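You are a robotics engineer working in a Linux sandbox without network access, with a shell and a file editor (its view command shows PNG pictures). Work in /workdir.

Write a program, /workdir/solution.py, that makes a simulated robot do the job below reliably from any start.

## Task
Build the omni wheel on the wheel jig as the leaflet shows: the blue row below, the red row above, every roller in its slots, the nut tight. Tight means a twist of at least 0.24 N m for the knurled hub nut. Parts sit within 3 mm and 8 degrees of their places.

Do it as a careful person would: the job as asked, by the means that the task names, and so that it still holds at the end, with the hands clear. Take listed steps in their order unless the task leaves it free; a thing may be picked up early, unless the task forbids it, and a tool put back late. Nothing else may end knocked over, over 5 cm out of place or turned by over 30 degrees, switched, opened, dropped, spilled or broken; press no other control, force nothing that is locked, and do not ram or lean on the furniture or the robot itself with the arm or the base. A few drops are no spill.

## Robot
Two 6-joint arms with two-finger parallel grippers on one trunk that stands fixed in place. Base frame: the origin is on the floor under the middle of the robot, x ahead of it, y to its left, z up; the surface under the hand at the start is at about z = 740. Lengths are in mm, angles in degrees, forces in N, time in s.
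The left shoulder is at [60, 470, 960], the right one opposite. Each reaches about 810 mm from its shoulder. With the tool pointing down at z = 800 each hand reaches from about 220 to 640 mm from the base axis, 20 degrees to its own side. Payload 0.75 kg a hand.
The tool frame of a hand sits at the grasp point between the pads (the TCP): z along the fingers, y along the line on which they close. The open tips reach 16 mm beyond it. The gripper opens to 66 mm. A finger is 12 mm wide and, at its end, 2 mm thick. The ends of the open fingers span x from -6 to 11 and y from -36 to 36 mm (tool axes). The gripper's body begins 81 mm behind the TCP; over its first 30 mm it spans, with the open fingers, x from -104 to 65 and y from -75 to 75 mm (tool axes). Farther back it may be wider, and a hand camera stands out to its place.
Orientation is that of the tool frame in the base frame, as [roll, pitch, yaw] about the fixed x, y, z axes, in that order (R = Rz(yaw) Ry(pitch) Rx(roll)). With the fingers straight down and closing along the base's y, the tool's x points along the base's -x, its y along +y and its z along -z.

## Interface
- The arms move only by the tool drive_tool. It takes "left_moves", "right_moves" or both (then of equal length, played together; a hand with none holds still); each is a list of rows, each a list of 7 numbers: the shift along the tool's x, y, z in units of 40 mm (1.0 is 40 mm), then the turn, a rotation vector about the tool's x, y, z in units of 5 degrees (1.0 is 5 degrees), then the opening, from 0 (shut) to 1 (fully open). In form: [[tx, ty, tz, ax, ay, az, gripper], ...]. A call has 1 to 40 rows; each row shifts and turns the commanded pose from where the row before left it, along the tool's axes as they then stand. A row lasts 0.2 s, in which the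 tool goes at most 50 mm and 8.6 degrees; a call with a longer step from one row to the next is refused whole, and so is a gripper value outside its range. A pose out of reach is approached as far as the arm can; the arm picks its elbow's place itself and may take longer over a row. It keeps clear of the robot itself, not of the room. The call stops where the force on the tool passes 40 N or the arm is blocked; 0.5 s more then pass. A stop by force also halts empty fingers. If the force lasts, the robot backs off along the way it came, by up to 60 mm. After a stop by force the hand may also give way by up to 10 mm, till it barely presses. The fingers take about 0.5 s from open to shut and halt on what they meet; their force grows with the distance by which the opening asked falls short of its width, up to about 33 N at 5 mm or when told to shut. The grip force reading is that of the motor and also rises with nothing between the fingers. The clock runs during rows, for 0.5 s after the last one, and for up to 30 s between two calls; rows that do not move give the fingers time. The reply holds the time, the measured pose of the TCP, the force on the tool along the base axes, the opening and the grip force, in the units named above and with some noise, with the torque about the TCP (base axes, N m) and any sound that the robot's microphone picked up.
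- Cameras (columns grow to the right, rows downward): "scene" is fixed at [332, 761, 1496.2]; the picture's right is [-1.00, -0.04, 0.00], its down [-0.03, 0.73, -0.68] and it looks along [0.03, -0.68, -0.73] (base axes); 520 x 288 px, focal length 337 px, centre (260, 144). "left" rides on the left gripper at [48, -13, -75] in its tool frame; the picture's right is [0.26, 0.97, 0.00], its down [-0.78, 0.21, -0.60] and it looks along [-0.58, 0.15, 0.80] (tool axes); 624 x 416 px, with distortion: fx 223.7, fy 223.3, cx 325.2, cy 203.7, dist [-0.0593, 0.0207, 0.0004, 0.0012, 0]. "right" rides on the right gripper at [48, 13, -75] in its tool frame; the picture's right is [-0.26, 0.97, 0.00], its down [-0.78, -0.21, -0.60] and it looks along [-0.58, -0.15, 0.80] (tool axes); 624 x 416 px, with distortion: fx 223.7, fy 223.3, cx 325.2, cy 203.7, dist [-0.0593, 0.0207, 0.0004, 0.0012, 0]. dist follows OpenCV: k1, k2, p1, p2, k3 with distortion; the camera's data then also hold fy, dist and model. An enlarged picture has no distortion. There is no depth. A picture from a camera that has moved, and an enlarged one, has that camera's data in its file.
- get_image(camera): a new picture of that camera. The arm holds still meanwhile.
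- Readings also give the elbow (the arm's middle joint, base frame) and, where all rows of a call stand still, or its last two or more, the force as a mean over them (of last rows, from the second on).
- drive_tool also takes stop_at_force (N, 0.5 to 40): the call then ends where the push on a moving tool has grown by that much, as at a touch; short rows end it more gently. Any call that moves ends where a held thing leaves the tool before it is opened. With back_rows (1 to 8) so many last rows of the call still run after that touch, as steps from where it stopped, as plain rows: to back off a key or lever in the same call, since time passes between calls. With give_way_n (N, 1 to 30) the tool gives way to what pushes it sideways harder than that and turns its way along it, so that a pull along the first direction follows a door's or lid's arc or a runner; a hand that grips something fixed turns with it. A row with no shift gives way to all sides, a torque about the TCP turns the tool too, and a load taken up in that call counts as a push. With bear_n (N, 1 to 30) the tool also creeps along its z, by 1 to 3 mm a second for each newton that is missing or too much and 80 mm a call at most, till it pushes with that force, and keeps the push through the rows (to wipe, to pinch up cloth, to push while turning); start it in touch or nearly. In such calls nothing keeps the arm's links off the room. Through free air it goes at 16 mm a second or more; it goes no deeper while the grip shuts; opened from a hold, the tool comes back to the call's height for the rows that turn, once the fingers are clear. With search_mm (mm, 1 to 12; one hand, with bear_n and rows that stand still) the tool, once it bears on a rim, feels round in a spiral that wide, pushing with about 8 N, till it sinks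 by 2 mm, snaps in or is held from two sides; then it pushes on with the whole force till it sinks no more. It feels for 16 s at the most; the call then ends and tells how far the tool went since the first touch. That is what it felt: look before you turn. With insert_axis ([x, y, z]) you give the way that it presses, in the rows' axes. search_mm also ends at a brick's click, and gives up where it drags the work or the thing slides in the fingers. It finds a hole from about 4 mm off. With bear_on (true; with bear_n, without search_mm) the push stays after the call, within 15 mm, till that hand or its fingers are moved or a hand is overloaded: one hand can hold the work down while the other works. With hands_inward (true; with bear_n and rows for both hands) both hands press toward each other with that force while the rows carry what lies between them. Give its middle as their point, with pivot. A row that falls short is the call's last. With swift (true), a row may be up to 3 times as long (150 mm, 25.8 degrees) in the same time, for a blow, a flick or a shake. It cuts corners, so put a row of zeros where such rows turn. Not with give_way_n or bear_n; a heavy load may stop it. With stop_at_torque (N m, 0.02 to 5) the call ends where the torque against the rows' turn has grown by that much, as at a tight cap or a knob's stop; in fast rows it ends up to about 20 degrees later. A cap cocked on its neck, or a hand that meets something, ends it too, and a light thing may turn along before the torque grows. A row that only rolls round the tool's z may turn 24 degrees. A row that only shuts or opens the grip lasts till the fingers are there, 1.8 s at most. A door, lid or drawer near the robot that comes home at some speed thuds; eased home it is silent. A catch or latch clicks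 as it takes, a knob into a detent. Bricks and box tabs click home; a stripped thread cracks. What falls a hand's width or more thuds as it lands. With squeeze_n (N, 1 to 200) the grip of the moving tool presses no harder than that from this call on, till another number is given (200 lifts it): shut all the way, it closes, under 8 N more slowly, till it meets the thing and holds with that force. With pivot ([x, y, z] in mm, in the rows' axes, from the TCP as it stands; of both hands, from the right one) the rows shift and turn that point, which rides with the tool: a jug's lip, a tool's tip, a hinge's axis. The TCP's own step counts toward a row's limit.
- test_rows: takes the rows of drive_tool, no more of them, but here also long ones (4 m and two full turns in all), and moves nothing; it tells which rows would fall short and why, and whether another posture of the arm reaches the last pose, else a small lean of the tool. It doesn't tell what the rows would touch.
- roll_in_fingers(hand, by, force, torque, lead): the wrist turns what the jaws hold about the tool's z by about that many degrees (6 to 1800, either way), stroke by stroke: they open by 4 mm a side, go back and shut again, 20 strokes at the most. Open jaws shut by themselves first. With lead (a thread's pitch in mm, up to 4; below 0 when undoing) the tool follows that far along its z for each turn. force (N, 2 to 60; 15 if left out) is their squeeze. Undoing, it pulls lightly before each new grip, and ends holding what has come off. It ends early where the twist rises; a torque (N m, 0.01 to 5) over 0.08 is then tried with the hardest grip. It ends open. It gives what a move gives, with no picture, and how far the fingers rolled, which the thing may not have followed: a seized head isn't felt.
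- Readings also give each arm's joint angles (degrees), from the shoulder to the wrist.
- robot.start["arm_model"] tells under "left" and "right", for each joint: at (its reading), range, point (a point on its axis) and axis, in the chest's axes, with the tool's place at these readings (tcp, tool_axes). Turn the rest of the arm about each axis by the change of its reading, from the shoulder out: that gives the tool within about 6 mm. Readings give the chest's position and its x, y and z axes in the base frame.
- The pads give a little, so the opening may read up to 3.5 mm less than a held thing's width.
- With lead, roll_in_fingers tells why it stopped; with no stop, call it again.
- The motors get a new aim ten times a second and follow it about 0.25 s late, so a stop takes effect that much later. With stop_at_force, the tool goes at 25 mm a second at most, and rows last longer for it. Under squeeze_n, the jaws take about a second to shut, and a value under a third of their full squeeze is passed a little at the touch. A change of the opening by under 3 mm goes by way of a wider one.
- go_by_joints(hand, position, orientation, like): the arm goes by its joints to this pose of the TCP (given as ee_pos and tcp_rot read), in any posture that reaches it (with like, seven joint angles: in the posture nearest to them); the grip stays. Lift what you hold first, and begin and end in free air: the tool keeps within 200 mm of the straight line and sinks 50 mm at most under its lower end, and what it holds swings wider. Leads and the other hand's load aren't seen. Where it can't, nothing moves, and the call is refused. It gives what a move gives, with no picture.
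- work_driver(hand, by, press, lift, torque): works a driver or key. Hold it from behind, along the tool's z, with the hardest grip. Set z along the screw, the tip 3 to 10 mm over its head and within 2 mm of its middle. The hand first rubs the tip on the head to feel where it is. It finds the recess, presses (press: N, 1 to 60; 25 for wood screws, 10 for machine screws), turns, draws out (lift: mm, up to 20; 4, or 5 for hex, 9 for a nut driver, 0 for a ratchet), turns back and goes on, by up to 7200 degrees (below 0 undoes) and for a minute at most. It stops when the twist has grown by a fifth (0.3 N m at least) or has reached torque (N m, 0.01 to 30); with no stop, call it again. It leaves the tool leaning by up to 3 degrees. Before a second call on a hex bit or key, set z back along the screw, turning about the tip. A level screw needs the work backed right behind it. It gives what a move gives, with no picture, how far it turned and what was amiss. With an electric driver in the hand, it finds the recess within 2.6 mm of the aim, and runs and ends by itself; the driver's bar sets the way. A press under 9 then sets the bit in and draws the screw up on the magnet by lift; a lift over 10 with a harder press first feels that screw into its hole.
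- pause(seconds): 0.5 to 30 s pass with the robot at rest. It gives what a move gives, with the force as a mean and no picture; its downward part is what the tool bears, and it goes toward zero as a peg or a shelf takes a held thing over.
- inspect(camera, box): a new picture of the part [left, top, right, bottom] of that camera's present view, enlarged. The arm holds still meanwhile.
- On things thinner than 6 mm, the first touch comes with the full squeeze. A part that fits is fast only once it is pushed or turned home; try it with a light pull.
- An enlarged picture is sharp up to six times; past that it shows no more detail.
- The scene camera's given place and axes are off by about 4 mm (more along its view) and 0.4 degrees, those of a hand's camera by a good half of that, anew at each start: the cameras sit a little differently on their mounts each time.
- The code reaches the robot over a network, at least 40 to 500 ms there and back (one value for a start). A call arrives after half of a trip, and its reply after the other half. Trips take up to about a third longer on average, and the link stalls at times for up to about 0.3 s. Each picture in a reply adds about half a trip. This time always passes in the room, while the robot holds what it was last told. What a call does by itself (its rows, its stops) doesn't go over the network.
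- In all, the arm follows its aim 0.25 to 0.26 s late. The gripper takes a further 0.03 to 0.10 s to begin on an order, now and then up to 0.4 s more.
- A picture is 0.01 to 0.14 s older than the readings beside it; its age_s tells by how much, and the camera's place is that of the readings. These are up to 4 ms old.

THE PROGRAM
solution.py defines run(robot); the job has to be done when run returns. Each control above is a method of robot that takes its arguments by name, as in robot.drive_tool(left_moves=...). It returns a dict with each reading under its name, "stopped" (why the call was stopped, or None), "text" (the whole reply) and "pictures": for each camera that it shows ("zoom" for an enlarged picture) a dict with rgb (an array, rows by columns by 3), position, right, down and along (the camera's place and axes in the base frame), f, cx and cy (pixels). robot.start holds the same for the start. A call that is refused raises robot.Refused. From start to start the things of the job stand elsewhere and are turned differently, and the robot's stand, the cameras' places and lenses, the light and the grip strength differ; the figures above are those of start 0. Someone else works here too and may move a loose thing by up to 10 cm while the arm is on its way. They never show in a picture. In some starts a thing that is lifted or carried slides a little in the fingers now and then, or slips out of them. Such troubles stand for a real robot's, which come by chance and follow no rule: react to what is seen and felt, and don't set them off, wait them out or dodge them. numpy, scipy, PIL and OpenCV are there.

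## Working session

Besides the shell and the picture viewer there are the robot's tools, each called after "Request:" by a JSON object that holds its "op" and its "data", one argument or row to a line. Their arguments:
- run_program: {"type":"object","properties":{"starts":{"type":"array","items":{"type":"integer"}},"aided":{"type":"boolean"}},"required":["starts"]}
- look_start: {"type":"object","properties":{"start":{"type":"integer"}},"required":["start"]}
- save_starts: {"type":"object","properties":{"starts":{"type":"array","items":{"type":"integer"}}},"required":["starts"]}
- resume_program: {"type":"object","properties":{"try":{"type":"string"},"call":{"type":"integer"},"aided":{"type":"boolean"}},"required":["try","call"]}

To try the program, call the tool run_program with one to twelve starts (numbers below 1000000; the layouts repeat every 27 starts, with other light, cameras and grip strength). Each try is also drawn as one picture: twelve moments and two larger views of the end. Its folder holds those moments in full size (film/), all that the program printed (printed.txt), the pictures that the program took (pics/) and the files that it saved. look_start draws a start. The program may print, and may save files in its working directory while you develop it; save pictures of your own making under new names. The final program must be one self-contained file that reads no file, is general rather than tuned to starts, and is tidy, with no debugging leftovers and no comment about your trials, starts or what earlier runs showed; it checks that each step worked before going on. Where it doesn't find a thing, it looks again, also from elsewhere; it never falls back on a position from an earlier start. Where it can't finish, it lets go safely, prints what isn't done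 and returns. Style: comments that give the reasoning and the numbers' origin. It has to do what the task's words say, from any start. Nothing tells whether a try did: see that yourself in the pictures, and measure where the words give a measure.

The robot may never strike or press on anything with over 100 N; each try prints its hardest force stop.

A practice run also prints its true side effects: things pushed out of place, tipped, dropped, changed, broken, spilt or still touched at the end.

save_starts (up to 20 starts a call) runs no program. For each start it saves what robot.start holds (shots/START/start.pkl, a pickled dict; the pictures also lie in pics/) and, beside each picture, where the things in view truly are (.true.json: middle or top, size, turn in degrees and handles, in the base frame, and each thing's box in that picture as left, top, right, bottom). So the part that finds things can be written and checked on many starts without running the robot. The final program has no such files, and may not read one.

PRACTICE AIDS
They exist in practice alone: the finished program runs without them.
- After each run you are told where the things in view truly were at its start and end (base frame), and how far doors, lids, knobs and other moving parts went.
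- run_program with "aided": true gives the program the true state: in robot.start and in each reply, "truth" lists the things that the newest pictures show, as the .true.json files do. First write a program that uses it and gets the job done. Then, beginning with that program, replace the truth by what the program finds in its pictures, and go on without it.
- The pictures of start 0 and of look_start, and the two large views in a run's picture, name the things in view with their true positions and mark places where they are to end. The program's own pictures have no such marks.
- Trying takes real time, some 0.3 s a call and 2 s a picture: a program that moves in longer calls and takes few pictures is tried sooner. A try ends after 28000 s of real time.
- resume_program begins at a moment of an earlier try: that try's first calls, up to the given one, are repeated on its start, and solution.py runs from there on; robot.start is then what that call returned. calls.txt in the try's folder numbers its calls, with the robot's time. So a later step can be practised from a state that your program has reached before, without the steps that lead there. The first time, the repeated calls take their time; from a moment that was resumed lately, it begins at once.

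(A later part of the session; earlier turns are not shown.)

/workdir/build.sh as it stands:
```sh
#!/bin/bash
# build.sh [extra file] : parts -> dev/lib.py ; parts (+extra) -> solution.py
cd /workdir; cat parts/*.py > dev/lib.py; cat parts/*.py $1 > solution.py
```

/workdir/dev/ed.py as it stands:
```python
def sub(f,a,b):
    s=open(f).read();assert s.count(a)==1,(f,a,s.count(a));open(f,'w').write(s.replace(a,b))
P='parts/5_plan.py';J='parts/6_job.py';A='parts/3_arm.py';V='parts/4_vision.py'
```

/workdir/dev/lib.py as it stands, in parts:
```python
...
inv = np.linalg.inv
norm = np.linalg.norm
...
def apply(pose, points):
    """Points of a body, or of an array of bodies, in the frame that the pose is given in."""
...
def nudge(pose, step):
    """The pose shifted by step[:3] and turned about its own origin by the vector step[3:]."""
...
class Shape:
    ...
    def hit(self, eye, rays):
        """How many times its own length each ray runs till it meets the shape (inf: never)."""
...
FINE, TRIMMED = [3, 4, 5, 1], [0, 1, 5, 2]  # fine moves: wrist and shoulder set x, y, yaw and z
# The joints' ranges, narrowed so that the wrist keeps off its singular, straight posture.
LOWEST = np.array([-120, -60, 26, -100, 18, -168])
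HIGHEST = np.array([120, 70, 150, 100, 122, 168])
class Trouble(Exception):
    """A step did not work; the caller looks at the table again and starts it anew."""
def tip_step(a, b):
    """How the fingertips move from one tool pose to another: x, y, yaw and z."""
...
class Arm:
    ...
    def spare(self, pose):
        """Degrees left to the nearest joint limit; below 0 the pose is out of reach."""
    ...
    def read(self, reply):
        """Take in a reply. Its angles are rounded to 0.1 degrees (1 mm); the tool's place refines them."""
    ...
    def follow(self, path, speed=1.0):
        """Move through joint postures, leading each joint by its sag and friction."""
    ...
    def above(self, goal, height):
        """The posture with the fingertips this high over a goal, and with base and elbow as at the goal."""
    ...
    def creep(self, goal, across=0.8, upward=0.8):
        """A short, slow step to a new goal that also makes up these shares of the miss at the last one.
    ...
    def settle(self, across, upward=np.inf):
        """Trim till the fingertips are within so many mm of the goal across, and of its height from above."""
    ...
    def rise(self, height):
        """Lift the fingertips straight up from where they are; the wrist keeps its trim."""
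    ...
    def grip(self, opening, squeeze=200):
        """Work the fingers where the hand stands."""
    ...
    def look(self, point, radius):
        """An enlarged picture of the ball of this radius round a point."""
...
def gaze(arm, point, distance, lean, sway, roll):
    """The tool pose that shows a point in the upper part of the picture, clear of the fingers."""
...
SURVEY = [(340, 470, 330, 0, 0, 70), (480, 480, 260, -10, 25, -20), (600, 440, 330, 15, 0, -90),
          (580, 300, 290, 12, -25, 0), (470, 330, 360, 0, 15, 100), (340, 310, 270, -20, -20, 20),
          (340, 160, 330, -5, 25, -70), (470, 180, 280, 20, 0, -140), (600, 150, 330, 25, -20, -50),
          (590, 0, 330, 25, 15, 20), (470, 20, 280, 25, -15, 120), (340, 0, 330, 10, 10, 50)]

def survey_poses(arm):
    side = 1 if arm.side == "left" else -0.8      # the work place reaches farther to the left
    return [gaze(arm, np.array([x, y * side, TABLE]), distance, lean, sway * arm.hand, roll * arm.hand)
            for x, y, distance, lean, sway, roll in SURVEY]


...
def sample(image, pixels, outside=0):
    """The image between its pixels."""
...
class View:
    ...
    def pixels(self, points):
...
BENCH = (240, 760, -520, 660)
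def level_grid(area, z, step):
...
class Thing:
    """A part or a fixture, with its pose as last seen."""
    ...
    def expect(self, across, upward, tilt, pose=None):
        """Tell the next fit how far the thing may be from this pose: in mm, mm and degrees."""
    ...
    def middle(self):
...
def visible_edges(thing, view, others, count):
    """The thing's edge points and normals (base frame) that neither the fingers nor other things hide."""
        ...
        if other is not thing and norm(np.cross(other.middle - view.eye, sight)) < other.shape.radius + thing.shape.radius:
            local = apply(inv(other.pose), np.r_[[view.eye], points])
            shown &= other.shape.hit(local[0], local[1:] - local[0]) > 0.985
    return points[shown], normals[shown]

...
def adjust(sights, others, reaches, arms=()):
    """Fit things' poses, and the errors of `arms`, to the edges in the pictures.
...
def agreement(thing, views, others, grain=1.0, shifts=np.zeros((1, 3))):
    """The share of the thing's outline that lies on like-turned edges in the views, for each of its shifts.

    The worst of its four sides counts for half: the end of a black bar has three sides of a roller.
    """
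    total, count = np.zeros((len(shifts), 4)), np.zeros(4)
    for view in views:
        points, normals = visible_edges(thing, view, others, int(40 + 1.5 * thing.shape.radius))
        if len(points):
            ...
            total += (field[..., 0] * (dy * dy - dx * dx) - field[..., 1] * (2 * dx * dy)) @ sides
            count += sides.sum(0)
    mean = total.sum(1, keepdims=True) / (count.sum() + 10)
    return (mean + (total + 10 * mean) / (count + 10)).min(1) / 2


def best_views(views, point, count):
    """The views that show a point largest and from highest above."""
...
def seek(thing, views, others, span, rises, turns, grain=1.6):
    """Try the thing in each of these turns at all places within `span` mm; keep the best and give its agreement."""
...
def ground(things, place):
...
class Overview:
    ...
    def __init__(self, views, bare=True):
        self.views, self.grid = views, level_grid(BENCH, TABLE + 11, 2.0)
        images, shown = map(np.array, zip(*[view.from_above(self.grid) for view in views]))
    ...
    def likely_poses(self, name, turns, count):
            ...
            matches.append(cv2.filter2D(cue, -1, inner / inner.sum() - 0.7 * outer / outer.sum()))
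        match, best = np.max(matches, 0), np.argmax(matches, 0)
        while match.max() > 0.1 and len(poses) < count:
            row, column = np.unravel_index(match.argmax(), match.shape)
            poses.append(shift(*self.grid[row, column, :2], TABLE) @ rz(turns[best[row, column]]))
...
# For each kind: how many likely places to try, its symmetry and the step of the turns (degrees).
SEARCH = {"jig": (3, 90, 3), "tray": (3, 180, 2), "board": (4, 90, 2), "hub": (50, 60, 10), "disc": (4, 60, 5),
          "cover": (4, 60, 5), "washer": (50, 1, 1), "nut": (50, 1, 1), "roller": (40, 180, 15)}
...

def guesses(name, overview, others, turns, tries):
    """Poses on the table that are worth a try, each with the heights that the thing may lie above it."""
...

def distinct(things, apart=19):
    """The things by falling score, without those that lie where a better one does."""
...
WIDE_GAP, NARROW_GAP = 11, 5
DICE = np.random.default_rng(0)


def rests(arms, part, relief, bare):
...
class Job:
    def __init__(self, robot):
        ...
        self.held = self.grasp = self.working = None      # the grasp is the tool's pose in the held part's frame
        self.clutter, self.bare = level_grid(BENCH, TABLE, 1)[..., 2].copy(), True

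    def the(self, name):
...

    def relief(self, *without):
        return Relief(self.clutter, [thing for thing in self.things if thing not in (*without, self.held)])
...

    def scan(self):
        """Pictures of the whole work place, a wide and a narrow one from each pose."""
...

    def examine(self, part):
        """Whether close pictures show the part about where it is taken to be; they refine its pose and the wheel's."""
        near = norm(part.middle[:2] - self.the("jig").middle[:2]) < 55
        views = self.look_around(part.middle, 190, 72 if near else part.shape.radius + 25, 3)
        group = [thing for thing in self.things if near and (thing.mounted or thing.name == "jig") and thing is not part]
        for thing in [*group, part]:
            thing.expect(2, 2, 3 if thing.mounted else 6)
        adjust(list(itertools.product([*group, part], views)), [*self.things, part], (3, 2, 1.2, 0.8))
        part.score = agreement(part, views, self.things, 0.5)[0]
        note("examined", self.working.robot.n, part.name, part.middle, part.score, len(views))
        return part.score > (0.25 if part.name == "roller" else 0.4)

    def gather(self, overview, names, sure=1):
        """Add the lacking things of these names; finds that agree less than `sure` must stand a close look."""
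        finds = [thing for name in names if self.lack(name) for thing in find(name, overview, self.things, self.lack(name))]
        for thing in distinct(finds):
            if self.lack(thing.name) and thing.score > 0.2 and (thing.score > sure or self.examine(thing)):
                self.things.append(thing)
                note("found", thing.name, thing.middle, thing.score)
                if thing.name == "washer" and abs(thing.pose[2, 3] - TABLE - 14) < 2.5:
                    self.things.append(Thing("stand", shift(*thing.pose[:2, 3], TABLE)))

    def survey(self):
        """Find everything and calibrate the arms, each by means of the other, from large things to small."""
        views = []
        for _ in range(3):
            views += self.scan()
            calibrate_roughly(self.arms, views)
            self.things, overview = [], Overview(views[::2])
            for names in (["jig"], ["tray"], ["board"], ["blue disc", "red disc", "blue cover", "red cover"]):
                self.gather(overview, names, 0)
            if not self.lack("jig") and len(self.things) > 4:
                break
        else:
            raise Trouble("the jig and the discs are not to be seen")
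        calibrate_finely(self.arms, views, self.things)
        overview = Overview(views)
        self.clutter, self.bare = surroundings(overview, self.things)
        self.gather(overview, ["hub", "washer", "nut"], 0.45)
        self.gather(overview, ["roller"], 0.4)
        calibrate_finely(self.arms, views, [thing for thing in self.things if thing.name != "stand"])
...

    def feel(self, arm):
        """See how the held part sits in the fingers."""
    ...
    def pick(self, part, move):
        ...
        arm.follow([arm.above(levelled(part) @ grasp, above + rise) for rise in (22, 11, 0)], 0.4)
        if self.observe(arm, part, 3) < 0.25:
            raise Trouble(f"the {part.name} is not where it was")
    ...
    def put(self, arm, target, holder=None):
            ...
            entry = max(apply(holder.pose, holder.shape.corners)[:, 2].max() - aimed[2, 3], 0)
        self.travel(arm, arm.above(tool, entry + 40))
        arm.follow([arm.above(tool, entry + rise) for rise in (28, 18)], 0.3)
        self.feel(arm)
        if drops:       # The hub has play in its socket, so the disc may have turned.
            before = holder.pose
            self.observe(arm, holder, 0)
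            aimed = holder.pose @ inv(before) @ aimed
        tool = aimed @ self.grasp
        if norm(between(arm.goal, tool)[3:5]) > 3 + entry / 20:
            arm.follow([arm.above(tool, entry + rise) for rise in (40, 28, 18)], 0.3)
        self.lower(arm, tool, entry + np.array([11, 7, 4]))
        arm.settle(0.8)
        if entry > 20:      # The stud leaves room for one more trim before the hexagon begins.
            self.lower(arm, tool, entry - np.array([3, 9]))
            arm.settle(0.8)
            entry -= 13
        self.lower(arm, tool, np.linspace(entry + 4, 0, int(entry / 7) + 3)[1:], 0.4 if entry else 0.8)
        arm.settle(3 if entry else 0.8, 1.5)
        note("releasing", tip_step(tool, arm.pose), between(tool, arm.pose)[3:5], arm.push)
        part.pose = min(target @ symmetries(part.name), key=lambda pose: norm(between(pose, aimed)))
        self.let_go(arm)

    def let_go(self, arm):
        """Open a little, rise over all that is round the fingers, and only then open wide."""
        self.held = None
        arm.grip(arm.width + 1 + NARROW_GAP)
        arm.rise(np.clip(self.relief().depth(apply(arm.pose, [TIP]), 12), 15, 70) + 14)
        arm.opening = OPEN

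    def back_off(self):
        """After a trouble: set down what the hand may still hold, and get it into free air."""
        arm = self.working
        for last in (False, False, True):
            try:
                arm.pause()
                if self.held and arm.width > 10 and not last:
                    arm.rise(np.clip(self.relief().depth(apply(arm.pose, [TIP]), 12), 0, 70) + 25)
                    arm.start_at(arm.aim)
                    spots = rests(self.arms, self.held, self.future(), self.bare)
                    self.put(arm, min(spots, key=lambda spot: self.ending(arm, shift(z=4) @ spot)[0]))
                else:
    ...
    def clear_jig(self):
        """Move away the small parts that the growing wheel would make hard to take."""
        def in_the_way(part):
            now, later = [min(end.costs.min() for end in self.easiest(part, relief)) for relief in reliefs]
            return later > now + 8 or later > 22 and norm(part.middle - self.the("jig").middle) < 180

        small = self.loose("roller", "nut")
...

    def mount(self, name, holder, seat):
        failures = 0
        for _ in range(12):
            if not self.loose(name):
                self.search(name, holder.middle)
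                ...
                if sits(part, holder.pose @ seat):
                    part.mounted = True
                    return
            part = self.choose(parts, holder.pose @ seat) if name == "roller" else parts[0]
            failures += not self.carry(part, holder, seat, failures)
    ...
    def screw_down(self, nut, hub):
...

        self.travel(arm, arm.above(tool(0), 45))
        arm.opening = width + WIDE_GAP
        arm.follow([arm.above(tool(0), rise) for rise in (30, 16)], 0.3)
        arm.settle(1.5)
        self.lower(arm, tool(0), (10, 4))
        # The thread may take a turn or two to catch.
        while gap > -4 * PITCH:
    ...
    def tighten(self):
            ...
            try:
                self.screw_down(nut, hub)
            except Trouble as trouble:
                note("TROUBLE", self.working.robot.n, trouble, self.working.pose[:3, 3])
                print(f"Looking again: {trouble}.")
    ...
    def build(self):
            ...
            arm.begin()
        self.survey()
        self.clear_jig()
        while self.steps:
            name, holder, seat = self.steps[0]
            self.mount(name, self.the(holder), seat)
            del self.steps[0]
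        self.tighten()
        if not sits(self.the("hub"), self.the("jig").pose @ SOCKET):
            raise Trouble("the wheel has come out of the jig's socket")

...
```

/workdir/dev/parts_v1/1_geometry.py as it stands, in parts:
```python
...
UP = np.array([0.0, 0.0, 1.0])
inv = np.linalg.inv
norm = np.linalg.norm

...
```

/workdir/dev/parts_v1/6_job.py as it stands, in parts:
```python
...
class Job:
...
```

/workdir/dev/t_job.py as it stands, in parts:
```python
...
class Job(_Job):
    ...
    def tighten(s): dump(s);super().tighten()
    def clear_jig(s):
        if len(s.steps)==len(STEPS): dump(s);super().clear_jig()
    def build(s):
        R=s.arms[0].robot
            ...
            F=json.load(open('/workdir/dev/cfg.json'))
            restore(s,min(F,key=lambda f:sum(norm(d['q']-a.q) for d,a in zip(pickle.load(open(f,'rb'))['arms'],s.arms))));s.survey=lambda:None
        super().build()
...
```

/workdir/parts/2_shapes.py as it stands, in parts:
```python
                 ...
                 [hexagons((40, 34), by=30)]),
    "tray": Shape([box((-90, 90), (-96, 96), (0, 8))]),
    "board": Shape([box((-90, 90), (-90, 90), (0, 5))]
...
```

View /tmp/m1.png

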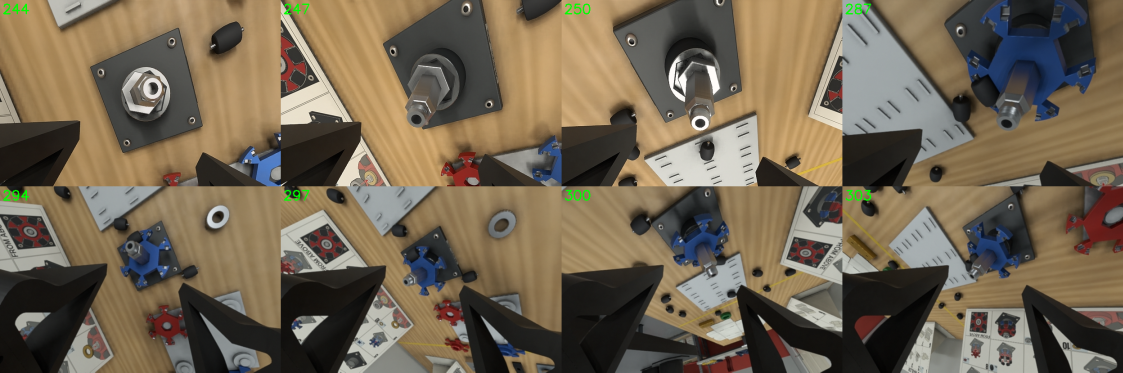

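```bash
cd /workdir && cat > /tmp/q.py <<'E'
import sys;sys.path.insert(0,'/workdir/dev')
from off import *
for s in (0,1,3,5,8,9):
    run=f'023_start{s}';N=[int(l.split()[1]) for l in open(f'runs/{run}/notes.txt') if l.startswith('examined') and 'roller' in l]
    n=N[-1] if s else 758
    job,L=state(run,n+1);V=viewsin(job,L,n-8,n)[-3:];C=[]
    R=sorted([t for t in job.things if t.name=='roller' and t.mounted],key=lambda t:-t.middle[2])[:6]
    for t in R:
        for v in V:
            P,_=visible_edges(t,v,job.things,60);loc=apply(inv(t.pose),P);P=P[norm(loc[:,1:],axis=1)>5]
            if len(P): C.append(sample(v.rgb,v.pixels(t.middle+(P-t.middle)*.78)))
    C=np.concatenate(C).astype(int);print(s,'max',np.percentile(C.max(1),[5,50,90,95,99]),'chroma',np.percentile(np.ptp(C,axis=1),[5,50,90,95,99]),np.percentile(V[0].rgb.max(2),[50,75,90]))
E
OMP_NUM_THREADS=1 python3 /tmp/q.py
```

```text
0 max [11.   33.   45.   49.   54.05] chroma [1. 3. 4. 4. 5.] [138. 150. 161.]
1 max [16.  43.  59.  64.  68.3] chroma [0. 2. 3. 3. 4.] [181. 191. 206.]
3 max [22. 47. 63. 68. 72.] chroma [1.   3.   4.   5.   8.13] [171. 198. 226.]
5 max [20.   38.   51.   54.4  62.08] chroma [0. 1. 2. 3. 3.] [158. 186. 209.]
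8 max [26.   55.   74.8  80.   89.78] chroma [ 3.  7. 10. 11. 13.] [175. 195. 216.]
9 max [25.  52.  72.3 77.  83. ] chroma [1.   4.   5.   6.   9.93] [200. 214. 225.]
```

```bash
cd /workdir && cp -r parts dev/parts_v2 && cat > /tmp/p.py <<'E'
exec(open('/workdir/dev/ed.py').read())
S='parts/2_shapes.py'
sub(S,'''    "tray": Shape(''','''    "socket": Shape([hexagons((40, 33.9), (40, 34), by=30)]),
    "tray": Shape(''')
sub(A,"# The joints' ranges, narrowed so that the wrist keeps off its singular, straight posture.\nLOWEST = np.array([-120, -60, 26,","# The joints' ranges, narrowed to keep elbow and wrist off their straight postures, where they wander.\nLOWEST = np.array([-120, -60, 34,")
sub(A,'''def survey_poses(arm):
    side = 1 if arm.side == "left" else -0.8      # the work place reaches farther to the left
    return [gaze(arm, np.array([x, y * side, TABLE]), distance, lean, sway * arm.hand, roll * arm.hand)
            for x, y, distance, lean, sway, roll in SURVEY]''','''def survey_poses(arm, scatter):
    """The tool poses to look at the arm's half of the table from; with scatter they are new ones each time."""
    side = 1 if arm.side == "left" else -0.8      # the work place reaches farther to the left
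    looks = SURVEY + scatter * DICE.uniform(-1, 1, np.shape(SURVEY)) * [40, 60, 30, 8, 8, 25]
    poses = [gaze(arm, np.array([x, y * side, TABLE]), distance, lean, sway * arm.hand, roll * arm.hand)
             for x, y, distance, lean, sway, roll in looks]
    return [pose for pose in poses if not scatter or arm.spare(pose) > 0]''')
sub(P,"DICE = np.random.default_rng(0)\n","")
sub('parts/1_geometry.py',"inv = np.linalg.inv\n","DICE = np.random.default_rng(0)\ninv = np.linalg.inv\n")
# vision
sub(V,'''    The worst of its four sides counts for half: the end of a black bar has three sides of a roller.
    """
    total, count = np.zeros((len(shifts), 4)), np.zeros(4)
''','''    The worst of its four sides counts for half: the end of a black bar has three sides of a roller.
    So has an empty pocket, and therefore a roller must also be black inside its outline.
    """
    total, count = np.zeros((len(shifts), 4)), np.zeros(4)
''')
sub(V,'''            count += sides.sum(0)
''','''            count += sides.sum(0)
            if thing.name == "roller":
                inner = sample(view.rgb, view.pixels(thing.middle + 9 * unit(points - thing.middle) + shifts[:, None]))
                total -= ((inner.max(2) > 115) | (np.ptp(inner, axis=2) > 5 + 0.22 * inner.max(2))) @ (1.0 * sides)
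''')
sub(V,'''        match, best = np.max(matches, 0), np.argmax(matches, 0)
''','''        match, best = np.max(matches, 0), np.argmax(matches, 0)
        match[:, :int(shape.radius / 2)] = 0      # the dark floor shows before the table's edge
''')
sub(V,'SEARCH = {"jig": (3, 90, 3)','SEARCH = {"jig": (6, 90, 3)')
s=open(V).read()
a=s.index('def guesses(');b=s.index('def distinct(')
s=s[:a]+'''def table_guesses(name, overview, others):
    """Poses on the table that are worth a try, each with the heights that the thing may lie above it."""
    tries, symmetry, step = SEARCH[name.split()[-1]]
    taken = [(other.middle, other.shape.radius * 0.45) for other in others
             if (name in FIXTURES) >= (other.name in ("tray", "board", "stand"))]
    if name in ("hub", "washer", "nut"):    # The board's posts have much the same rings.
        taken += [(post, 20) for other in others if other.name == "board" for post in apply(other.pose, POSTS)]
    for pose in overview.likely_poses(name, np.arange(0, symmetry, step), tries):
        if all(norm(place[:2] - pose[:2, 3]) > radius for place, radius in taken):
            rises = {0} if name in FIXTURES else {0, min(round(ground(others, pose[:3, 3]) - TABLE), 13)}
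            rises |= {14} if name == "washer" else {4, 8, 13} if " " in name else set()
            yield shift(z=11 * (name == "roller")) @ pose, sorted(rises)


def wheel_guesses(name, others):
    """The same for the black jig and for what has been built on it, where the overview shows nothing."""
    bases = [other for other in others if other.name == "jig" or other.mounted and other.name != "roller"]
    if not bases or name in FIXTURES:
        return
    jig, top = [pick(bases, key=lambda other: other.pose[2, 3]) for pick in (min, max)]
    if name == "roller":
        for place in box(*[np.arange(-48, 49, 12)] * 2, [0]):
            if norm(place) > 30:
                yield jig.pose @ shift(*place), (21,)
            if 20 < norm(place) < 50 and " " in top.name:
                yield top.pose @ shift(*place), (7, 10, 13, 17, 21, 25)
    elif (name == "hub") == (top is jig):
        for angle in range(0, 60, 15) if " " in name else (0,):
            yield top.pose @ rz(angle), np.arange(4, TABLE + 104 - top.pose[2, 3], 2)


def find(name, guesses, views, others, count):
    """The things of this name that the views show near the guesses, apart from the known ones; the best first."""
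    _, symmetry, step = SEARCH[name.split()[-1]]
    spins = (-step, 0, step) if name in FIXTURES or " " in name else range(0, symmetry, step)
    trials, found = [], []
    for pose, rises in guesses:
        thing = Thing(name, pose)
        best = best_views(views, thing.middle + np.mean(rises) * UP, 8 if name in FIXTURES else 5)
        if len(best) > 1:
            thing.score = seek(thing, best, (), 7, rises, box([0], [0], spins), 2.2 if thing.shape.radius > 45 else 1.4)
            if all(norm(thing.middle - other.middle) > 15 for other in others if other.name == name):
                trials.append(thing)
    for thing in distinct(trials, 9)[:2 * count + 8]:
        best = best_views(views, thing.middle, 10)
        if lies_flat(thing, others):
            thing.expect(20, 2, 1)
        else:
            for tilt in (18, 7) if thing.middle[2] > TABLE + 40 else (7,):
                seek(thing, best[:5], others, 2, (-4, -2, 0, 2, 4), box((-tilt, 0, tilt), (-tilt, 0, tilt), [0]))
            thing.expect(20, 4, 8)
        adjust([(thing, view) for view in best], others, (3, 2, 1.5))
        thing.score = agreement(thing, best, others)[0]
        found.append(thing)
    return distinct(found)


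'''+s[b:]
open(V,'w').write(s)
# job
sub(J,'''    def scan(self):''','''    def scan(self, scatter):''')
sub(J,"survey_poses(arm):","survey_poses(arm, scatter):")
s=open(J).read()
a=s.index('    def examine(');b=s.index('    def feel(')
s=s[:a]+'''    def examine(self, part):
        """Whether close pictures show the part about where it is taken to be; they refine its pose and the wheel's."""
        near = norm(part.middle[:2] - self.the("jig").middle[:2]) < 55
        views = self.look_around(part.middle, 190, 72 if near else part.shape.radius + 25, 3)
        group = [thing for thing in self.things if near and (thing.mounted or thing.name == "jig") and thing is not part]
        part.expect(2, 2, 6)
        adjust(list(itertools.product([*group, part], views)), [*self.things, part], (3, 2, 1.2, 0.8))
        part.score = agreement(part, views, self.things, 0.5)[0]
        note("examined", self.working.robot.n, part.name, part.middle, part.score, len(views))
        return part.score > (0.2 if part.name == "roller" else 0.4)

    def gather(self, names, views, overview=None, sure=1):
        """Add the lacking things of these names; finds that agree less than `sure` must stand a close look."""
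        finds = []
        for name in filter(self.lack, names):
            guesses = [*wheel_guesses(name, self.things), *(table_guesses(name, overview, self.things) if overview else ())]
            finds += find(name, guesses, views, self.things, self.lack(name))
        for thing in distinct(finds):
            if self.lack(thing.name) and thing.score > 0.17 and (thing.score > sure or self.examine(thing)):
                self.things.append(thing)
                note("found", thing.name, thing.middle, thing.score)
                cell = (thing.middle[:2] - BENCH[::2]).astype(int).tolist()
                cv2.circle(self.clutter, cell, int(thing.shape.radius) + 10, TABLE, -1)
                if thing.name == "washer" and abs(thing.pose[2, 3] - TABLE - 14) < 2.5:
                    self.things.append(Thing("stand", shift(*thing.pose[:2, 3], TABLE)))

    def survey(self):
        """Find everything and calibrate the arms, each by means of the other, from large things to small."""
        for scatter in (False, True, True):
            views = self.scan(scatter)
            calibrate_roughly(self.arms, views)
            self.things, overview = [], Overview(views[::2])
            for names in (["jig"], ["tray"], ["board"], ["blue disc", "red disc", "blue cover", "red cover"]):
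                self.gather(names, views[::2], overview, 0)
            if not self.lack("jig") and len(self.things) > 4:
                break
        else:
            raise Trouble("the jig and the discs are not to be seen")
        calibrate_finely(self.arms, views, self.things)
        overview = Overview(views)
        self.clutter, self.bare = surroundings(overview, self.things)
        self.gather(["hub", "washer", "nut"], views, overview, 0.45)
        self.gather(["roller"], views, overview, 0.35)
        calibrate_finely(self.arms, views, [thing for thing in self.things if thing.name != "stand"])
        self.clutter, self.bare = surroundings(overview, self.things)

    def inspect_jig(self):
        """The jig's square plate leaves two ways for its six-sided socket to be turned; close pictures decide."""
        jig = self.the("jig")
        views = self.look_around(apply(jig.pose, 34 * UP), 170, 62, 3)
        jig.expect(2, 1, 0.5)
        adjust([(jig, view) for view in views], self.things, (3, 2, 1.2, 0.8))
        sockets = [Thing("socket", jig.pose @ rz(angle)) for angle in (0, 90)]
        note("socket", [100 * agreement(socket, views, (), 0.8)[0] for socket in sockets], heading(jig.pose[:, 0]), between(jig.expected, jig.pose))
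        jig.expect(1, 1, 0.5, max(sockets, key=lambda socket: agreement(socket, views, (), 0.8)[0]).pose)

    def search(self, name, place):
        """Look for a lost part on the wheel, round a place and all over the table, till it is found."""
        wheel = apply(self.the("jig").pose, 55 * UP)
        bare = (self.bare & (self.relief().maps[0] <= TABLE))[::2, ::2]
        if norm(place[:2] - wheel[:2]) < 130:
            self.gather([name], self.look_around(wheel, 190, 80, 5))
        if self.lack(name):
            views = self.look_around(np.array([*np.clip(place[:2], (320, -420), (680, 560)), TABLE]), 280, 170, 5)
            self.gather([name], views, views and Overview(views, bare))
        if self.lack(name):
            views = self.scan(True)
            self.gather([name], views, Overview(views, bare))

    def observe(self, arm, thing, span):
        """Fit a thing's pose to a new picture, if need be searching within `span` mm. Gives the agreement."""
        view, before, fits = arm.look(thing.middle, thing.shape.radius + span + 8), thing.pose, []
        for reach in (0, span):
            thing.pose = before
            seek(thing, [view], self.things, reach, [0], [(0, 0, 0)], 1.0)
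            thing.expect(5, 0.7, 1.5)
            adjust([(thing, view)], self.things, (2, 1.2, 0.8))
            fits.append((agreement(thing, [view], self.things, 0.5)[0], thing.pose))
        score, pose = max(fits, key=lambda fit: fit[0])
        note("saw", arm.robot.n, thing.name, between(before, pose), score)
        thing.expect(1, 1, 1, pose if score > 0.25 else before)
        return score

'''+s[b:]
a=s.index('        self.travel(arm, arm.above(tool, entry + 40))');b=s.index('    def let_go(')
s=s[:a]+'''        self.travel(arm, arm.above(tool, entry + 40))
        for last in (False, False, True):
            arm.follow([arm.above(tool, entry + rise) for rise in (28, 18)], 0.3)
            self.feel(arm)
            if drops:       # The hub has play in its socket, so the disc may have turned.
                before = holder.pose
                self.observe(arm, holder, 0)
                aimed = holder.pose @ inv(before) @ aimed
            tool = aimed @ self.grasp
            if norm(between(arm.goal, tool)[3:5]) > 3 + entry / 20:
                if arm.spare(tool) < -1:
                    raise Trouble(f"the {part.name} has turned in the fingers")
                arm.follow([arm.above(tool, entry + rise) for rise in (40, 28, 18)], 0.3)
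            if self.insert(arm, aimed, entry) or not holder:
                break
            if last:
                raise Trouble(f"the {part.name} does not go down")
            arm.rise(entry + 40 - tip_step(tool, arm.pose)[3])
        part.pose = min(target @ symmetries(part.name), key=lambda pose: norm(between(pose, aimed)))
        self.let_go(arm)

    def insert(self, arm, aimed, entry):
        """Lower the held part to a pose, `entry` mm below where it meets its holder. Tells whether it got there."""
        tool, keyed = aimed @ self.grasp, entry and self.held.name not in ("washer", "nut")
        self.lower(arm, tool, entry + np.array([11, 7, 4]))
        arm.settle(0.8)
        if entry > 20:      # The stud leaves room for one more trim before the hexagon begins.
            self.lower(arm, tool, entry - np.array([3, 9]))
            arm.settle(0.8)
            entry -= 13
        self.lower(arm, tool, np.linspace(entry + 4, 0, int(entry / 7) + 3)[1:], 0.4 if entry else 0.8)
        arm.settle(3 if entry else 0.8, 1.5)
        note("down", tip_step(tool, arm.pose), between(tool, arm.pose)[3:5], arm.push)
        if keyed and 2 < tip_step(tool, arm.pose)[3] < 10:
            # Rollers have play along their pins, so a cover's arm may land on one. A turn to and fro frees it.
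            for spin in (5, -5, 0):
                arm.creep(aimed @ rz(spin) @ self.grasp, 0.2, 0)
            note("wiggled", tip_step(tool, arm.pose), between(tool, arm.pose)[3:5], arm.push)
        miss = tip_step(tool, arm.pose)
        return -4.5 < miss[3] < (3.2 if keyed else 6) and (entry or norm(miss[:2]) < 1.8)

'''+s[b:]
open(J,'w').write(s)
sub(J,'''        if self.observe(arm, part, 3) < 0.25:''','''        if self.observe(arm, part, 3) < 0.1:        # so close, the fingers hide much of it''')
sub(J,'''                    part.mounted = True
''','''                    part.mounted = True
                    part.expect(1, 1, 0.7)
''')
sub(J,'''        self.survey()
        self.clear_jig()
        while self.steps:
            name, holder, seat = self.steps[0]
''','''        self.survey()
        self.inspect_jig()
        while self.steps:
            name, holder, seat = self.steps[0]
            if (name == "hub" or "cover" in name) and self.lack("roller"):      # it may lie where these go
                self.search("roller", self.the("jig").middle)
            if name in ("hub", "blue disc") or "cover" in name:
                self.clear_jig()
''')
sub(J,'''            return later > now + 8 or later > 22 and norm(part.middle - self.the("jig").middle) < 180
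''','''            return later > min(now + 8, 22) and norm(part.middle - self.the("jig").middle) < 200
''')
sub(J,'''        """Move away the small parts that the growing wheel would make hard to take."""''','''        """Move away the small parts that lie on the wheel or that its growth would make hard to take."""''')
sub('dev/t_job.py','''    def clear_jig(s):
        if len(s.steps)==len(STEPS): dump(s);super().clear_jig()
''','''    def clear_jig(s): dump(s);super().clear_jig()
''')
sub('dev/t_job.py',"s.survey=lambda:None","s.survey=s.inspect_jig=lambda:None")
sub(J,"[..., 2].copy(), True\n","[..., 2].copy(), np.ones((1, 1), bool)\n")
sub(V,"        self.views, self.grid = views, level_grid(","        self.grid = level_grid(")
E
python3 /tmp/p.py; ./build.sh "dev/t_common.py dev/t_job.py"; cat > /tmp/q.py <<'E'
import sys;sys.path.insert(0,'/workdir/dev')
from off import *
job,L=state('023_start0',260)
job.things=[t for t in job.things if norm(t.middle[:2]-[300,93])>10]
for a,b in((280,288),(290,306),(307,315)):
    V=viewsin(job,L,a,b);t0=time.time()
    print([(fmt(t.middle),round(t.score,2)) for t in find('roller',wheel_guesses('roller',job.things),V,job.things,1)],time.time()-t0)
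job,L=state('023_start0',760);V=viewsin(job,L,750,758)
print([(fmt(t.middle),round(t.score,2)) for t in find('roller',wheel_guesses('roller',job.things),V,job.things,1)])
for s in (0,1,3,5,8,9):
    run=f'023_start{s}';N=[int(l.split()[1]) for l in open(f'runs/{run}/notes.txt') if l.startswith('examined') and 'roller' in l]
    n=N[-1] if s else 758
    job,L=state(run,n+1);V=viewsin(job,L,n-8,n)[-3:]
    R=sorted([t for t in job.things if t.name=='roller' and t.mounted],key=lambda t:-t.middle[2])[:6]
    print(s,np.array([agreement(t,V,job.things,.5)[0] for t in R]))
E
OMP_NUM_THREADS=1 python3 /tmp/q.py
```

```text
[('[513.6 10.6 779.1]', np.float64(0.5)), ('[479.7 28.4 783.8]', np.float64(0.13)), ('[470.1 9.9 753.6]', np.float64(0.12)), ('[478.2 65.8 790.4]', np.float64(0.1)), ('[470.4 81.5 756.6]', np.float64(0.07))] 10.63165283203125
[('[513.7 10.9 779.8]', np.float64(0.28))] 21.517135858535767
[('[548.7 91.0 754.1]', np.float64(0.2)), ('[513.3 82.5 783.6]', np.float64(0.18)), ('[470.6 87.4 756.4]', np.float64(0.09))] 8.858892679214478
[('[515.7 26.4 791.8]', np.float64(0.15)), ('[474.8 10.9 756.3]', np.float64(0.11)), ('[471.4 83.4 759.4]', np.float64(0.06))]
0 [0.47 0.4  0.41 0.47 0.33 0.32]
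1 [0.41 0.43 0.53 0.57 0.44 0.55]
3 [0.33 0.11 0.3  0.43 0.51 0.58]
5 [0.46 0.5  0.43 0.54 0.62 0.49]
8 [0.28 0.28 0.32 0.42 0.48 0.42]
9 [0.19 0.34 0.49 0.53 0.52 0.51]
```

```bash
cd /workdir && cat > /tmp/q.py <<'E'
import sys;sys.path.insert(0,'/workdir/dev')
from off import *
job,L=state('023_start0',260)
job.things=[t for t in job.things if norm(t.middle[:2]-[300,93])>10]
V=viewsin(job,L,280,288);t=find('roller',wheel_guesses('roller',job.things),V,job.things,1)[0];print(t.pose[:3,0],inv(job.the('blue disc').pose)@t.pose)
ims=[crop(v,t,[t],280,2.2,100) for v in V]+[crop(viewat(job,L,492),t,[],280,2.2)]
job,L=state('023_start0',760);ims+=[crop(v,t,[],280,2.2,100) for v in viewsin(job,L,500,510)[:2]+viewsin(job,L,750,758)[:2]]
save('/tmp/m1.png',(255*(tile(ims,4)/255)**.65).astype(np.uint8))
E
rm -f /tmp/m1.png; OMP_NUM_THREADS=1 python3 /tmp/q.py;  grep -v "^  at\|^closing\|^goal\|STATE\|^closed\|^saw\|^in hand" runs/023_start0/notes.txt | uniq | sed -n '/== plan 469/,/== plan.*cover/p'
```

```text
[1.   0.08 0.04] [[-0.07 -1.    0.02 37.79]
 [ 1.   -0.08 -0.03  1.41]
 [ 0.03  0.02  1.    0.45]
 [ 0.    0.    0.    1.  ]]
== plan 469 roller [446.6 106.8 751.1] left 8.39 34.60 True [35.0 25.8]
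releasing [-0.4 0.7 -0.2 0.7] [0.0 0.1] 0.67
examined 510 roller [512.1 10.3 786.3] 0.38 3
   sits roller [-0.7 0.2 0.6] 1.58
== plan 510 roller [355.0 -70.0 751.0] left 5.85 34.60 True [20.0 24.8]
releasing [0.4 0.1 -0.0 1.1] [0.8 -0.7] 1.96
examined 547 roller [544.6 30.8 786.0] 0.45 3
   sits roller [0.2 0.2 0.3] 1.33
== plan 547 roller [327.5 -125.4 750.9] right 11.27 34.60 True [0.5 45.1]
releasing [-0.2 -0.5 0.0 0.3] [-1.0 -0.7] 0.50
examined 591 roller [544.6 69.3 785.9] 0.57 3
   sits roller [-0.4 -0.2 0.3] 2.15
== plan 591 roller [595.4 -302.6 751.1] right 9.99 34.60 False [1.1 0.3]
releasing [0.0 -0.1 -0.0 0.6] [-0.0 0.1] 1.22
== plan 620 roller [335.0 -100.0 751.0] left 3.64 34.60 True [25.0 10.1]
releasing [-0.1 0.7 -0.1 -2.8] [0.3 -0.8] 1.11
examined 665 roller [508.8 87.8 785.9] 0.41 3
   sits roller [0.1 -0.1 0.6] 1.95
== plan 665 roller [723.7 -232.1 751.2] right 21.30 22.20 True [39.9 38.0]
releasing [0.1 0.4 0.0 0.1] [-0.4 -0.8] 0.24
examined 707 roller [477.1 67.5 786.2] 0.43 3
   sits roller [-0.8 0.2 1.0] 2.21
== plan 707 roller [446.6 -303.4 751.1] right 3.83 34.60 True [0.6 25.4]
releasing [2.5 -0.8 -0.1 -3.9] [-0.4 -1.1] 0.44
examined 758 roller [478.1 27.8 786.4] 0.47 3
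   sits roller [0.6 -0.1 1.1] 1.47
== plan 758 blue cover [439.1 379.8 754.2] left 0.98 38 True [13.1 21.0]
```

View /tmp/m1.png

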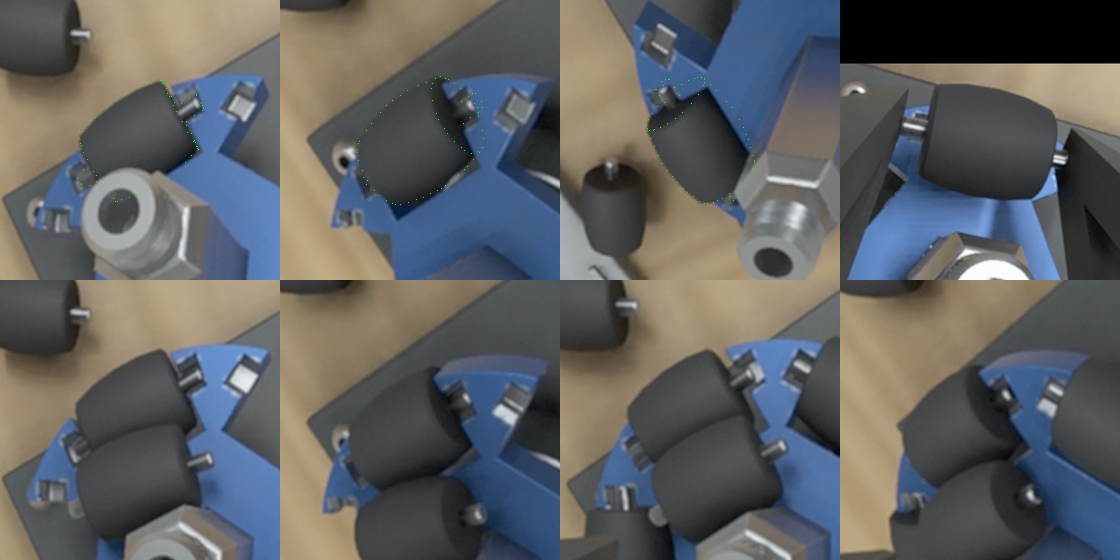

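```bash
cd /workdir && cat > /tmp/p.py <<'E'
exec(open('/workdir/dev/ed.py').read())
sub(J,'''    def relief(self, *without):''','''    def top(self):
        """The wheel's uppermost plate, or before there is one its hub: it shows how the whole wheel stands."""
        return max((thing for thing in self.things if thing.mounted and thing.shape.radius > 30),
                   key=lambda thing: thing.pose[2, 3], default=None)

    def relief(self, *without):''')
sub(J,'''            self.gather([name], self.look_around(wheel, 190, 80, 5))
''','''            self.gather([name], self.inspect_wheel())
''')
sub(J,'''        wheel = apply(self.the("jig").pose, 55 * UP)
''','')
sub(J,"norm(place[:2] - wheel[:2]) < 130",'norm((place - self.the("jig").middle)[:2]) < 130')
sub(J,'''    def search(self, name, place):''','''    def move_wheel(self, motion):
        """Note that the wheel has moved, with all that lies on it."""
        for thing in self.things:
            if thing.middle[2] > TABLE + 35 and norm((thing.middle - self.the("jig").middle)[:2]) < 50:
                thing.expect(1, 1, 0.7, motion @ thing.pose)

    def inspect_wheel(self):
        """Close pictures of the wheel from all sides. They also show whether it is tilted in its socket."""
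        views, top = self.look_around(apply(self.the("jig").pose, 55 * UP), 190, 80, 5), self.top()
        if top:
            fits = [Thing(top.name, top.pose) for _ in range(2)]
            others, tilts = [thing for thing in self.things if thing is not top], range(-12, 13, 3)
            seek(fits[1], views, others, 12, range(6), box(tilts, tilts, [0]))
            for fit in fits:
                fit.expect(3, 2, 3)
                adjust([(fit, view) for view in views], others, (3, 2, 1.2, 0.8))
                fit.score = agreement(fit, views, others)[0]
                note("wheel", self.working.robot.n, between(top.pose, fit.pose), fit.score)
            best = max(fits, key=lambda fit: fit.score)
            if best.score > 0.35:
                self.move_wheel(best.pose @ inv(top.pose))
        return views

    def search(self, name, place):''')
sub(J,'''    def mount(self, name, holder, seat):
        failures = 0
        for _ in range(12):
''','''    def reach_for(self, arm, tool, width):
        """Bring the open fingers round something of this width on top of the wheel."""
        self.travel(arm, arm.above(tool, 45))
        arm.opening = width + WIDE_GAP
        arm.follow([arm.above(tool, rise) for rise in (30, 16)], 0.3)
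        arm.settle(1.5)
        self.lower(arm, tool, (10, 4))

    def level_wheel(self):
        """A light push on the rim can wedge the hub askew in its socket: take it by its top and press it home."""
        for tries in range(4):
            if not self.top() or self.top().pose[2, 2] > np.cos(np.radians(2.5)):
                return True
            hub, seat = self.the("hub"), self.the("jig").pose @ SOCKET
            upright = shift(*seat[:3, 3]) @ rz(heading(hub.pose[:, 0])) @ inv(hub.pose)
            nuts = [thing for thing in self.things if thing.name == "nut" and thing.mounted]
            width, height = (33.4, nuts[0].pose[2, 3] - seat[2, 3] + 4) if nuts else (16, 65)
            ways = [(pinch(height, lean), width, 0) for lean in range(-54, 55, 6)]
            end = min((Options(arm, "nut", ways, seat, self.relief(hub, *nuts), WIDE_GAP) for arm in self.arms),
                      key=lambda end: end.costs.min())
            note("== level", self.working.robot.n, self.top().pose[:2, 2] * 57, end.costs.min())
            if end.costs.min() >= FAR or tries == 3:
                return False
            arm, tool = end.arm, end.tools[end.costs.argmin()]
            aside = shift(*height * self.top().pose[:2, 2])
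            try:
                self.reach_for(arm, aside @ tool, width)
                arm.creep(aside @ tool)
                arm.settle(1.5, 1.5)
                arm.grip(0, 20)
                for spin, depth in ((0, 2), (4, 6), (-4, 8), (0, 8)):
                    arm.creep(seat @ rz(spin) @ shift(z=-depth) @ inv(seat) @ tool, 0.8, 0)
                self.let_go(arm)
            except Trouble:
                self.back_off()
            self.move_wheel(upright)
            self.inspect_wheel()

    def mount(self, name, holder, seat):
        failures = 0
        for _ in range(12):
            self.level_wheel()
''')
sub(J,'''        self.travel(arm, arm.above(tool(0), 45))
        arm.opening = width + WIDE_GAP
        arm.follow([arm.above(tool(0), rise) for rise in (30, 16)], 0.3)
        arm.settle(1.5)
        self.lower(arm, tool(0), (10, 4))
''','''        self.reach_for(arm, tool(0), width)
''')
sub(J,'''        if not sits(self.the("hub"), self.the("jig").pose @ SOCKET):
            raise Trouble("the wheel has come out of the jig's socket")''','''        if not self.level_wheel():
            raise Trouble("the wheel stands askew in the jig's socket")''')
sub(J,'''            try:
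                self.screw_down(nut, hub)
''','''            try:
                self.level_wheel()
                self.screw_down(nut, hub)
''')
sub(J,"upright = shift(*seat[:3, 3]) @ rz(heading(hub.pose[:, 0])) @ inv(hub.pose)","upright = nudge(seat, np.r_[0, 0, 0, np.degrees(np.cross(self.top().pose[:3, 2], UP))]) @ inv(seat)")
E
python3 /tmp/p.py; ./build.sh "dev/t_common.py dev/t_job.py"; cat > /tmp/q.py <<'E'
import sys;sys.path.insert(0,'/workdir/dev')
from off import *
job,L=state('023_start0',260)
job.things=[t for t in job.things if norm(t.middle[:2]-[300,93])>10]
job.look_around=lambda *a:viewsin(job,L,280,288);t0=time.time();job.gather(['roller'],job.inspect_wheel());print(sits(job.things[-1],job.the('blue disc').pose@POCKETS[0]),time.time()-t0)
for st,a,b in((511,500,510),(548,500,547),(760,750,758)):
    job,L=state('023_start0',st);V=[v for v in viewsin(job,L,a,b) if v.eye[2]>880 and norm(v.pixels(job.the('hub').middle)-[312,208])<200];print(len(V))
    print([(fmt(t.middle),round(t.score,2)) for t in find('roller',wheel_guesses('roller',job.things),V,job.things,1)])
for s in (0,1,2,3,5,8,9):
    run=f'023_start{s}';N=[int(l.split()[1]) for l in open(f'runs/{run}/notes.txt') if l.startswith('examined') and 'hub' in l]
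    job,L=state(run,N[0]);V=best_views([viewat(job,L,i) for i in range(110) if L[i][0]=='inspect'],job.the('jig').middle,6)
    print(s,[agreement(Thing('socket',job.the('jig').pose@rz(a)),V,(),.8)[0].round(2) for a in(0,90)])
E
OMP_NUM_THREADS=1 python3 /tmp/q.py
```

```text
wheel 240 [0.5 0.4 0.1 2.9 -0.3 2.5] 0.20
wheel 240 [-0.3 1.6 4.3 15.2 -2.0 3.7] 0.45
examined 240 roller [515.8 11.6 781.2] 0.26 3
found roller [515.8 11.6 781.2] 0.26
   sits roller [1.5 1.1 2.0] 37.51
False 10.80432415008545
3
[('[515.4 27.0 800.9]', np.float64(0.32)), ('[478.6 29.7 788.7]', np.float64(0.17)), ('[477.8 67.2 784.0]', np.float64(0.13)), ('[469.8 24.6 755.6]', np.float64(0.08)), ('[544.6 12.6 755.7]', np.float64(0.07))]
6
[('[513.5 26.3 803.4]', np.float64(0.18)), ('[479.5 29.0 785.4]', np.float64(0.14)), ('[478.9 68.6 781.1]', np.float64(0.06))]
3
[('[515.7 26.4 791.8]', np.float64(0.15)), ('[474.8 10.9 756.3]', np.float64(0.11)), ('[471.4 83.4 759.4]', np.float64(0.06))]
0 [np.float64(0.6), np.float64(0.17)]
1 [np.float64(0.81), np.float64(0.27)]
2 [np.float64(0.24), np.float64(0.71)]
3 [np.float64(0.64), np.float64(0.16)]
5 [np.float64(0.71), np.float64(0.22)]
8 [np.float64(0.54), np.float64(0.2)]
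9 [np.float64(0.66), np.float64(0.18)]
```

```bash
cd /workdir && cat > /tmp/p.py <<'E'
exec(open('/workdir/dev/ed.py').read())
sub(V,"yield top.pose @ shift(*place), (7, 10, 13, 17, 21, 25)","yield top.pose @ shift(*place + 17 * UP), np.arange(-10, 9, 2.5)")
sub(V,"    trials, found = [], []\n","    trials, found, wheel = [], [], [other for other in others if other.mounted and name == \"roller\"]\n")
sub(V,"seek(thing, best, (), 7, rises","seek(thing, best, wheel, 7, rises")
sub(J,"range(-12, 13, 3)\n","range(-16, 17, 4)\n")
sub(J,"seek(fits[1], views, others, 12, range(6), box(tilts, tilts, [0]))","seek(fits[1], views, others, 6, (0, 2, 4, 6), box(tilts, tilts, [0]))")
E
python3 /tmp/p.py; ./build.sh "dev/t_common.py dev/t_job.py"; sed -i '/^for s in (0,1,2/,$d' /tmp/q.py; time OMP_NUM_THREADS=1 python3 /tmp/q.py
```

```text
wheel 240 [0.5 0.4 0.1 2.9 -0.3 2.5] 0.20
wheel 240 [0.8 1.5 1.6 10.4 -6.3 2.9] 0.33
examined 240 roller [513.8 10.6 778.9] 0.51 3
found roller [513.8 10.6 778.9] 0.51
   sits roller [-0.9 0.6 -2.2] 1.90
True 13.122119903564453
3
[('[515.7 27.3 800.1]', np.float64(0.35)), ('[520.9 8.3 764.5]', np.float64(0.29)), ('[479.2 28.0 782.8]', np.float64(0.2)), ('[480.2 69.1 778.1]', np.float64(0.17)), ('[547.4 30.7 763.6]', np.float64(0.1))]
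6
[('[526.2 8.8 762.3]', np.float64(0.27)), ('[512.3 27.1 804.5]', np.float64(0.17)), ('[479.5 29.0 785.2]', np.float64(0.14)), ('[479.5 68.8 776.7]', np.float64(0.08))]
3
[('[510.0 92.6 759.6]', np.float64(0.35)), ('[544.5 9.7 756.0]', np.float64(0.21)), ('[516.9 27.8 788.5]', np.float64(0.12)), ('[479.6 9.7 761.1]', np.float64(0.11)), ('[549.6 29.8 760.1]', np.float64(0.07))]
real	1m2.166s
user	1m2.040s
sys	0m0.096s
```

```bash
cd /workdir && cat > /tmp/p.py <<'E'
exec(open('/workdir/dev/ed.py').read())
sub(V,'''            local = apply(inv(other.pose), np.r_[[view.eye], points])
            shown &= other.shape.hit(local[0], local[1:] - local[0]) > 0.985
''','''            for inset in (0, 2):      # an edge that barely peeps out would be confused with that of the other thing
                local = apply(inv(other.pose), np.r_[[view.eye], points - inset * normals])
                shown &= other.shape.hit(local[0], local[1:] - local[0]) > 0.985
''')
sub(J,'''        if top:
            fits = [Thing(top.name, top.pose) for _ in range(2)]
            others, tilts = [thing for thing in self.things if thing is not top], range(-16, 17, 4)
            seek(fits[1], views, others, 6, (0, 2, 4, 6), box(tilts, tilts, [0]))
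            for fit in fits:
                fit.expect(3, 2, 3)
                adjust([(fit, view) for view in views], others, (3, 2, 1.2, 0.8))
                fit.score = agreement(fit, views, others)[0]
                note("wheel", self.working.robot.n, between(top.pose, fit.pose), fit.score)
            best = max(fits, key=lambda fit: fit.score)
            if best.score > 0.35:
                self.move_wheel(best.pose @ inv(top.pose))
''','''        others, best = [thing for thing in self.things if thing is not top], 0.3
        for tilts in ([0], range(-16, 17, 4)):
            if top and best < 0.5:
                fit = Thing(top.name, top.pose)
                seek(fit, views, others, 7, (0, 2, 4, 6), box(tilts, tilts, (-3, 0, 3)))
                fit.expect(3, 2, 3)
                adjust([(fit, view) for view in views], others, (3, 2, 1.2, 0.8))
                score = agreement(fit, views, others)[0]
                note("wheel", self.working.robot.n, between(top.pose, fit.pose), score)
                if score > best:
                    best = score
                    self.move_wheel(fit.pose @ inv(top.pose))
''')
E
python3 /tmp/p.py; ./build.sh "dev/t_common.py dev/t_job.py"; time OMP_NUM_THREADS=1 python3 /tmp/q.py
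```

```text
wheel 240 [0.1 0.4 0.7 3.1 0.1 3.7] 0.19
wheel 240 [-0.6 2.0 3.9 16.2 0.0 4.1] 0.48
examined 240 roller [513.8 10.6 778.9] 0.53 3
found roller [513.8 10.6 778.9] 0.53
   sits roller [-0.6 -0.3 0.6] 1.49
True 14.59832501411438
3
[('[515.6 27.3 800.1]', np.float64(0.36)), ('[546.3 33.7 765.8]', np.float64(0.29)), ('[532.7 8.8 756.2]', np.float64(0.23)), ('[479.2 28.1 783.0]', np.float64(0.2)), ('[480.2 69.1 778.0]', np.float64(0.16)), ('[546.1 69.1 757.4]', np.float64(0.15))]
6
[('[530.4 8.4 755.6]', np.float64(0.18)), ('[550.0 9.4 751.7]', np.float64(0.17)), ('[512.4 27.1 804.2]', np.float64(0.16)), ('[479.5 29.0 785.7]', np.float64(0.15)), ('[479.6 68.6 776.8]', np.float64(0.09)), ('[471.8 23.9 754.0]', np.float64(0.06))]
3
[('[512.6 26.8 799.9]', np.float64(0.38)), ('[479.7 9.6 761.1]', np.float64(0.11)), ('[545.7 8.8 756.4]', np.float64(0.09))]
real	1m3.286s
user	1m3.153s
sys	0m0.112s
```

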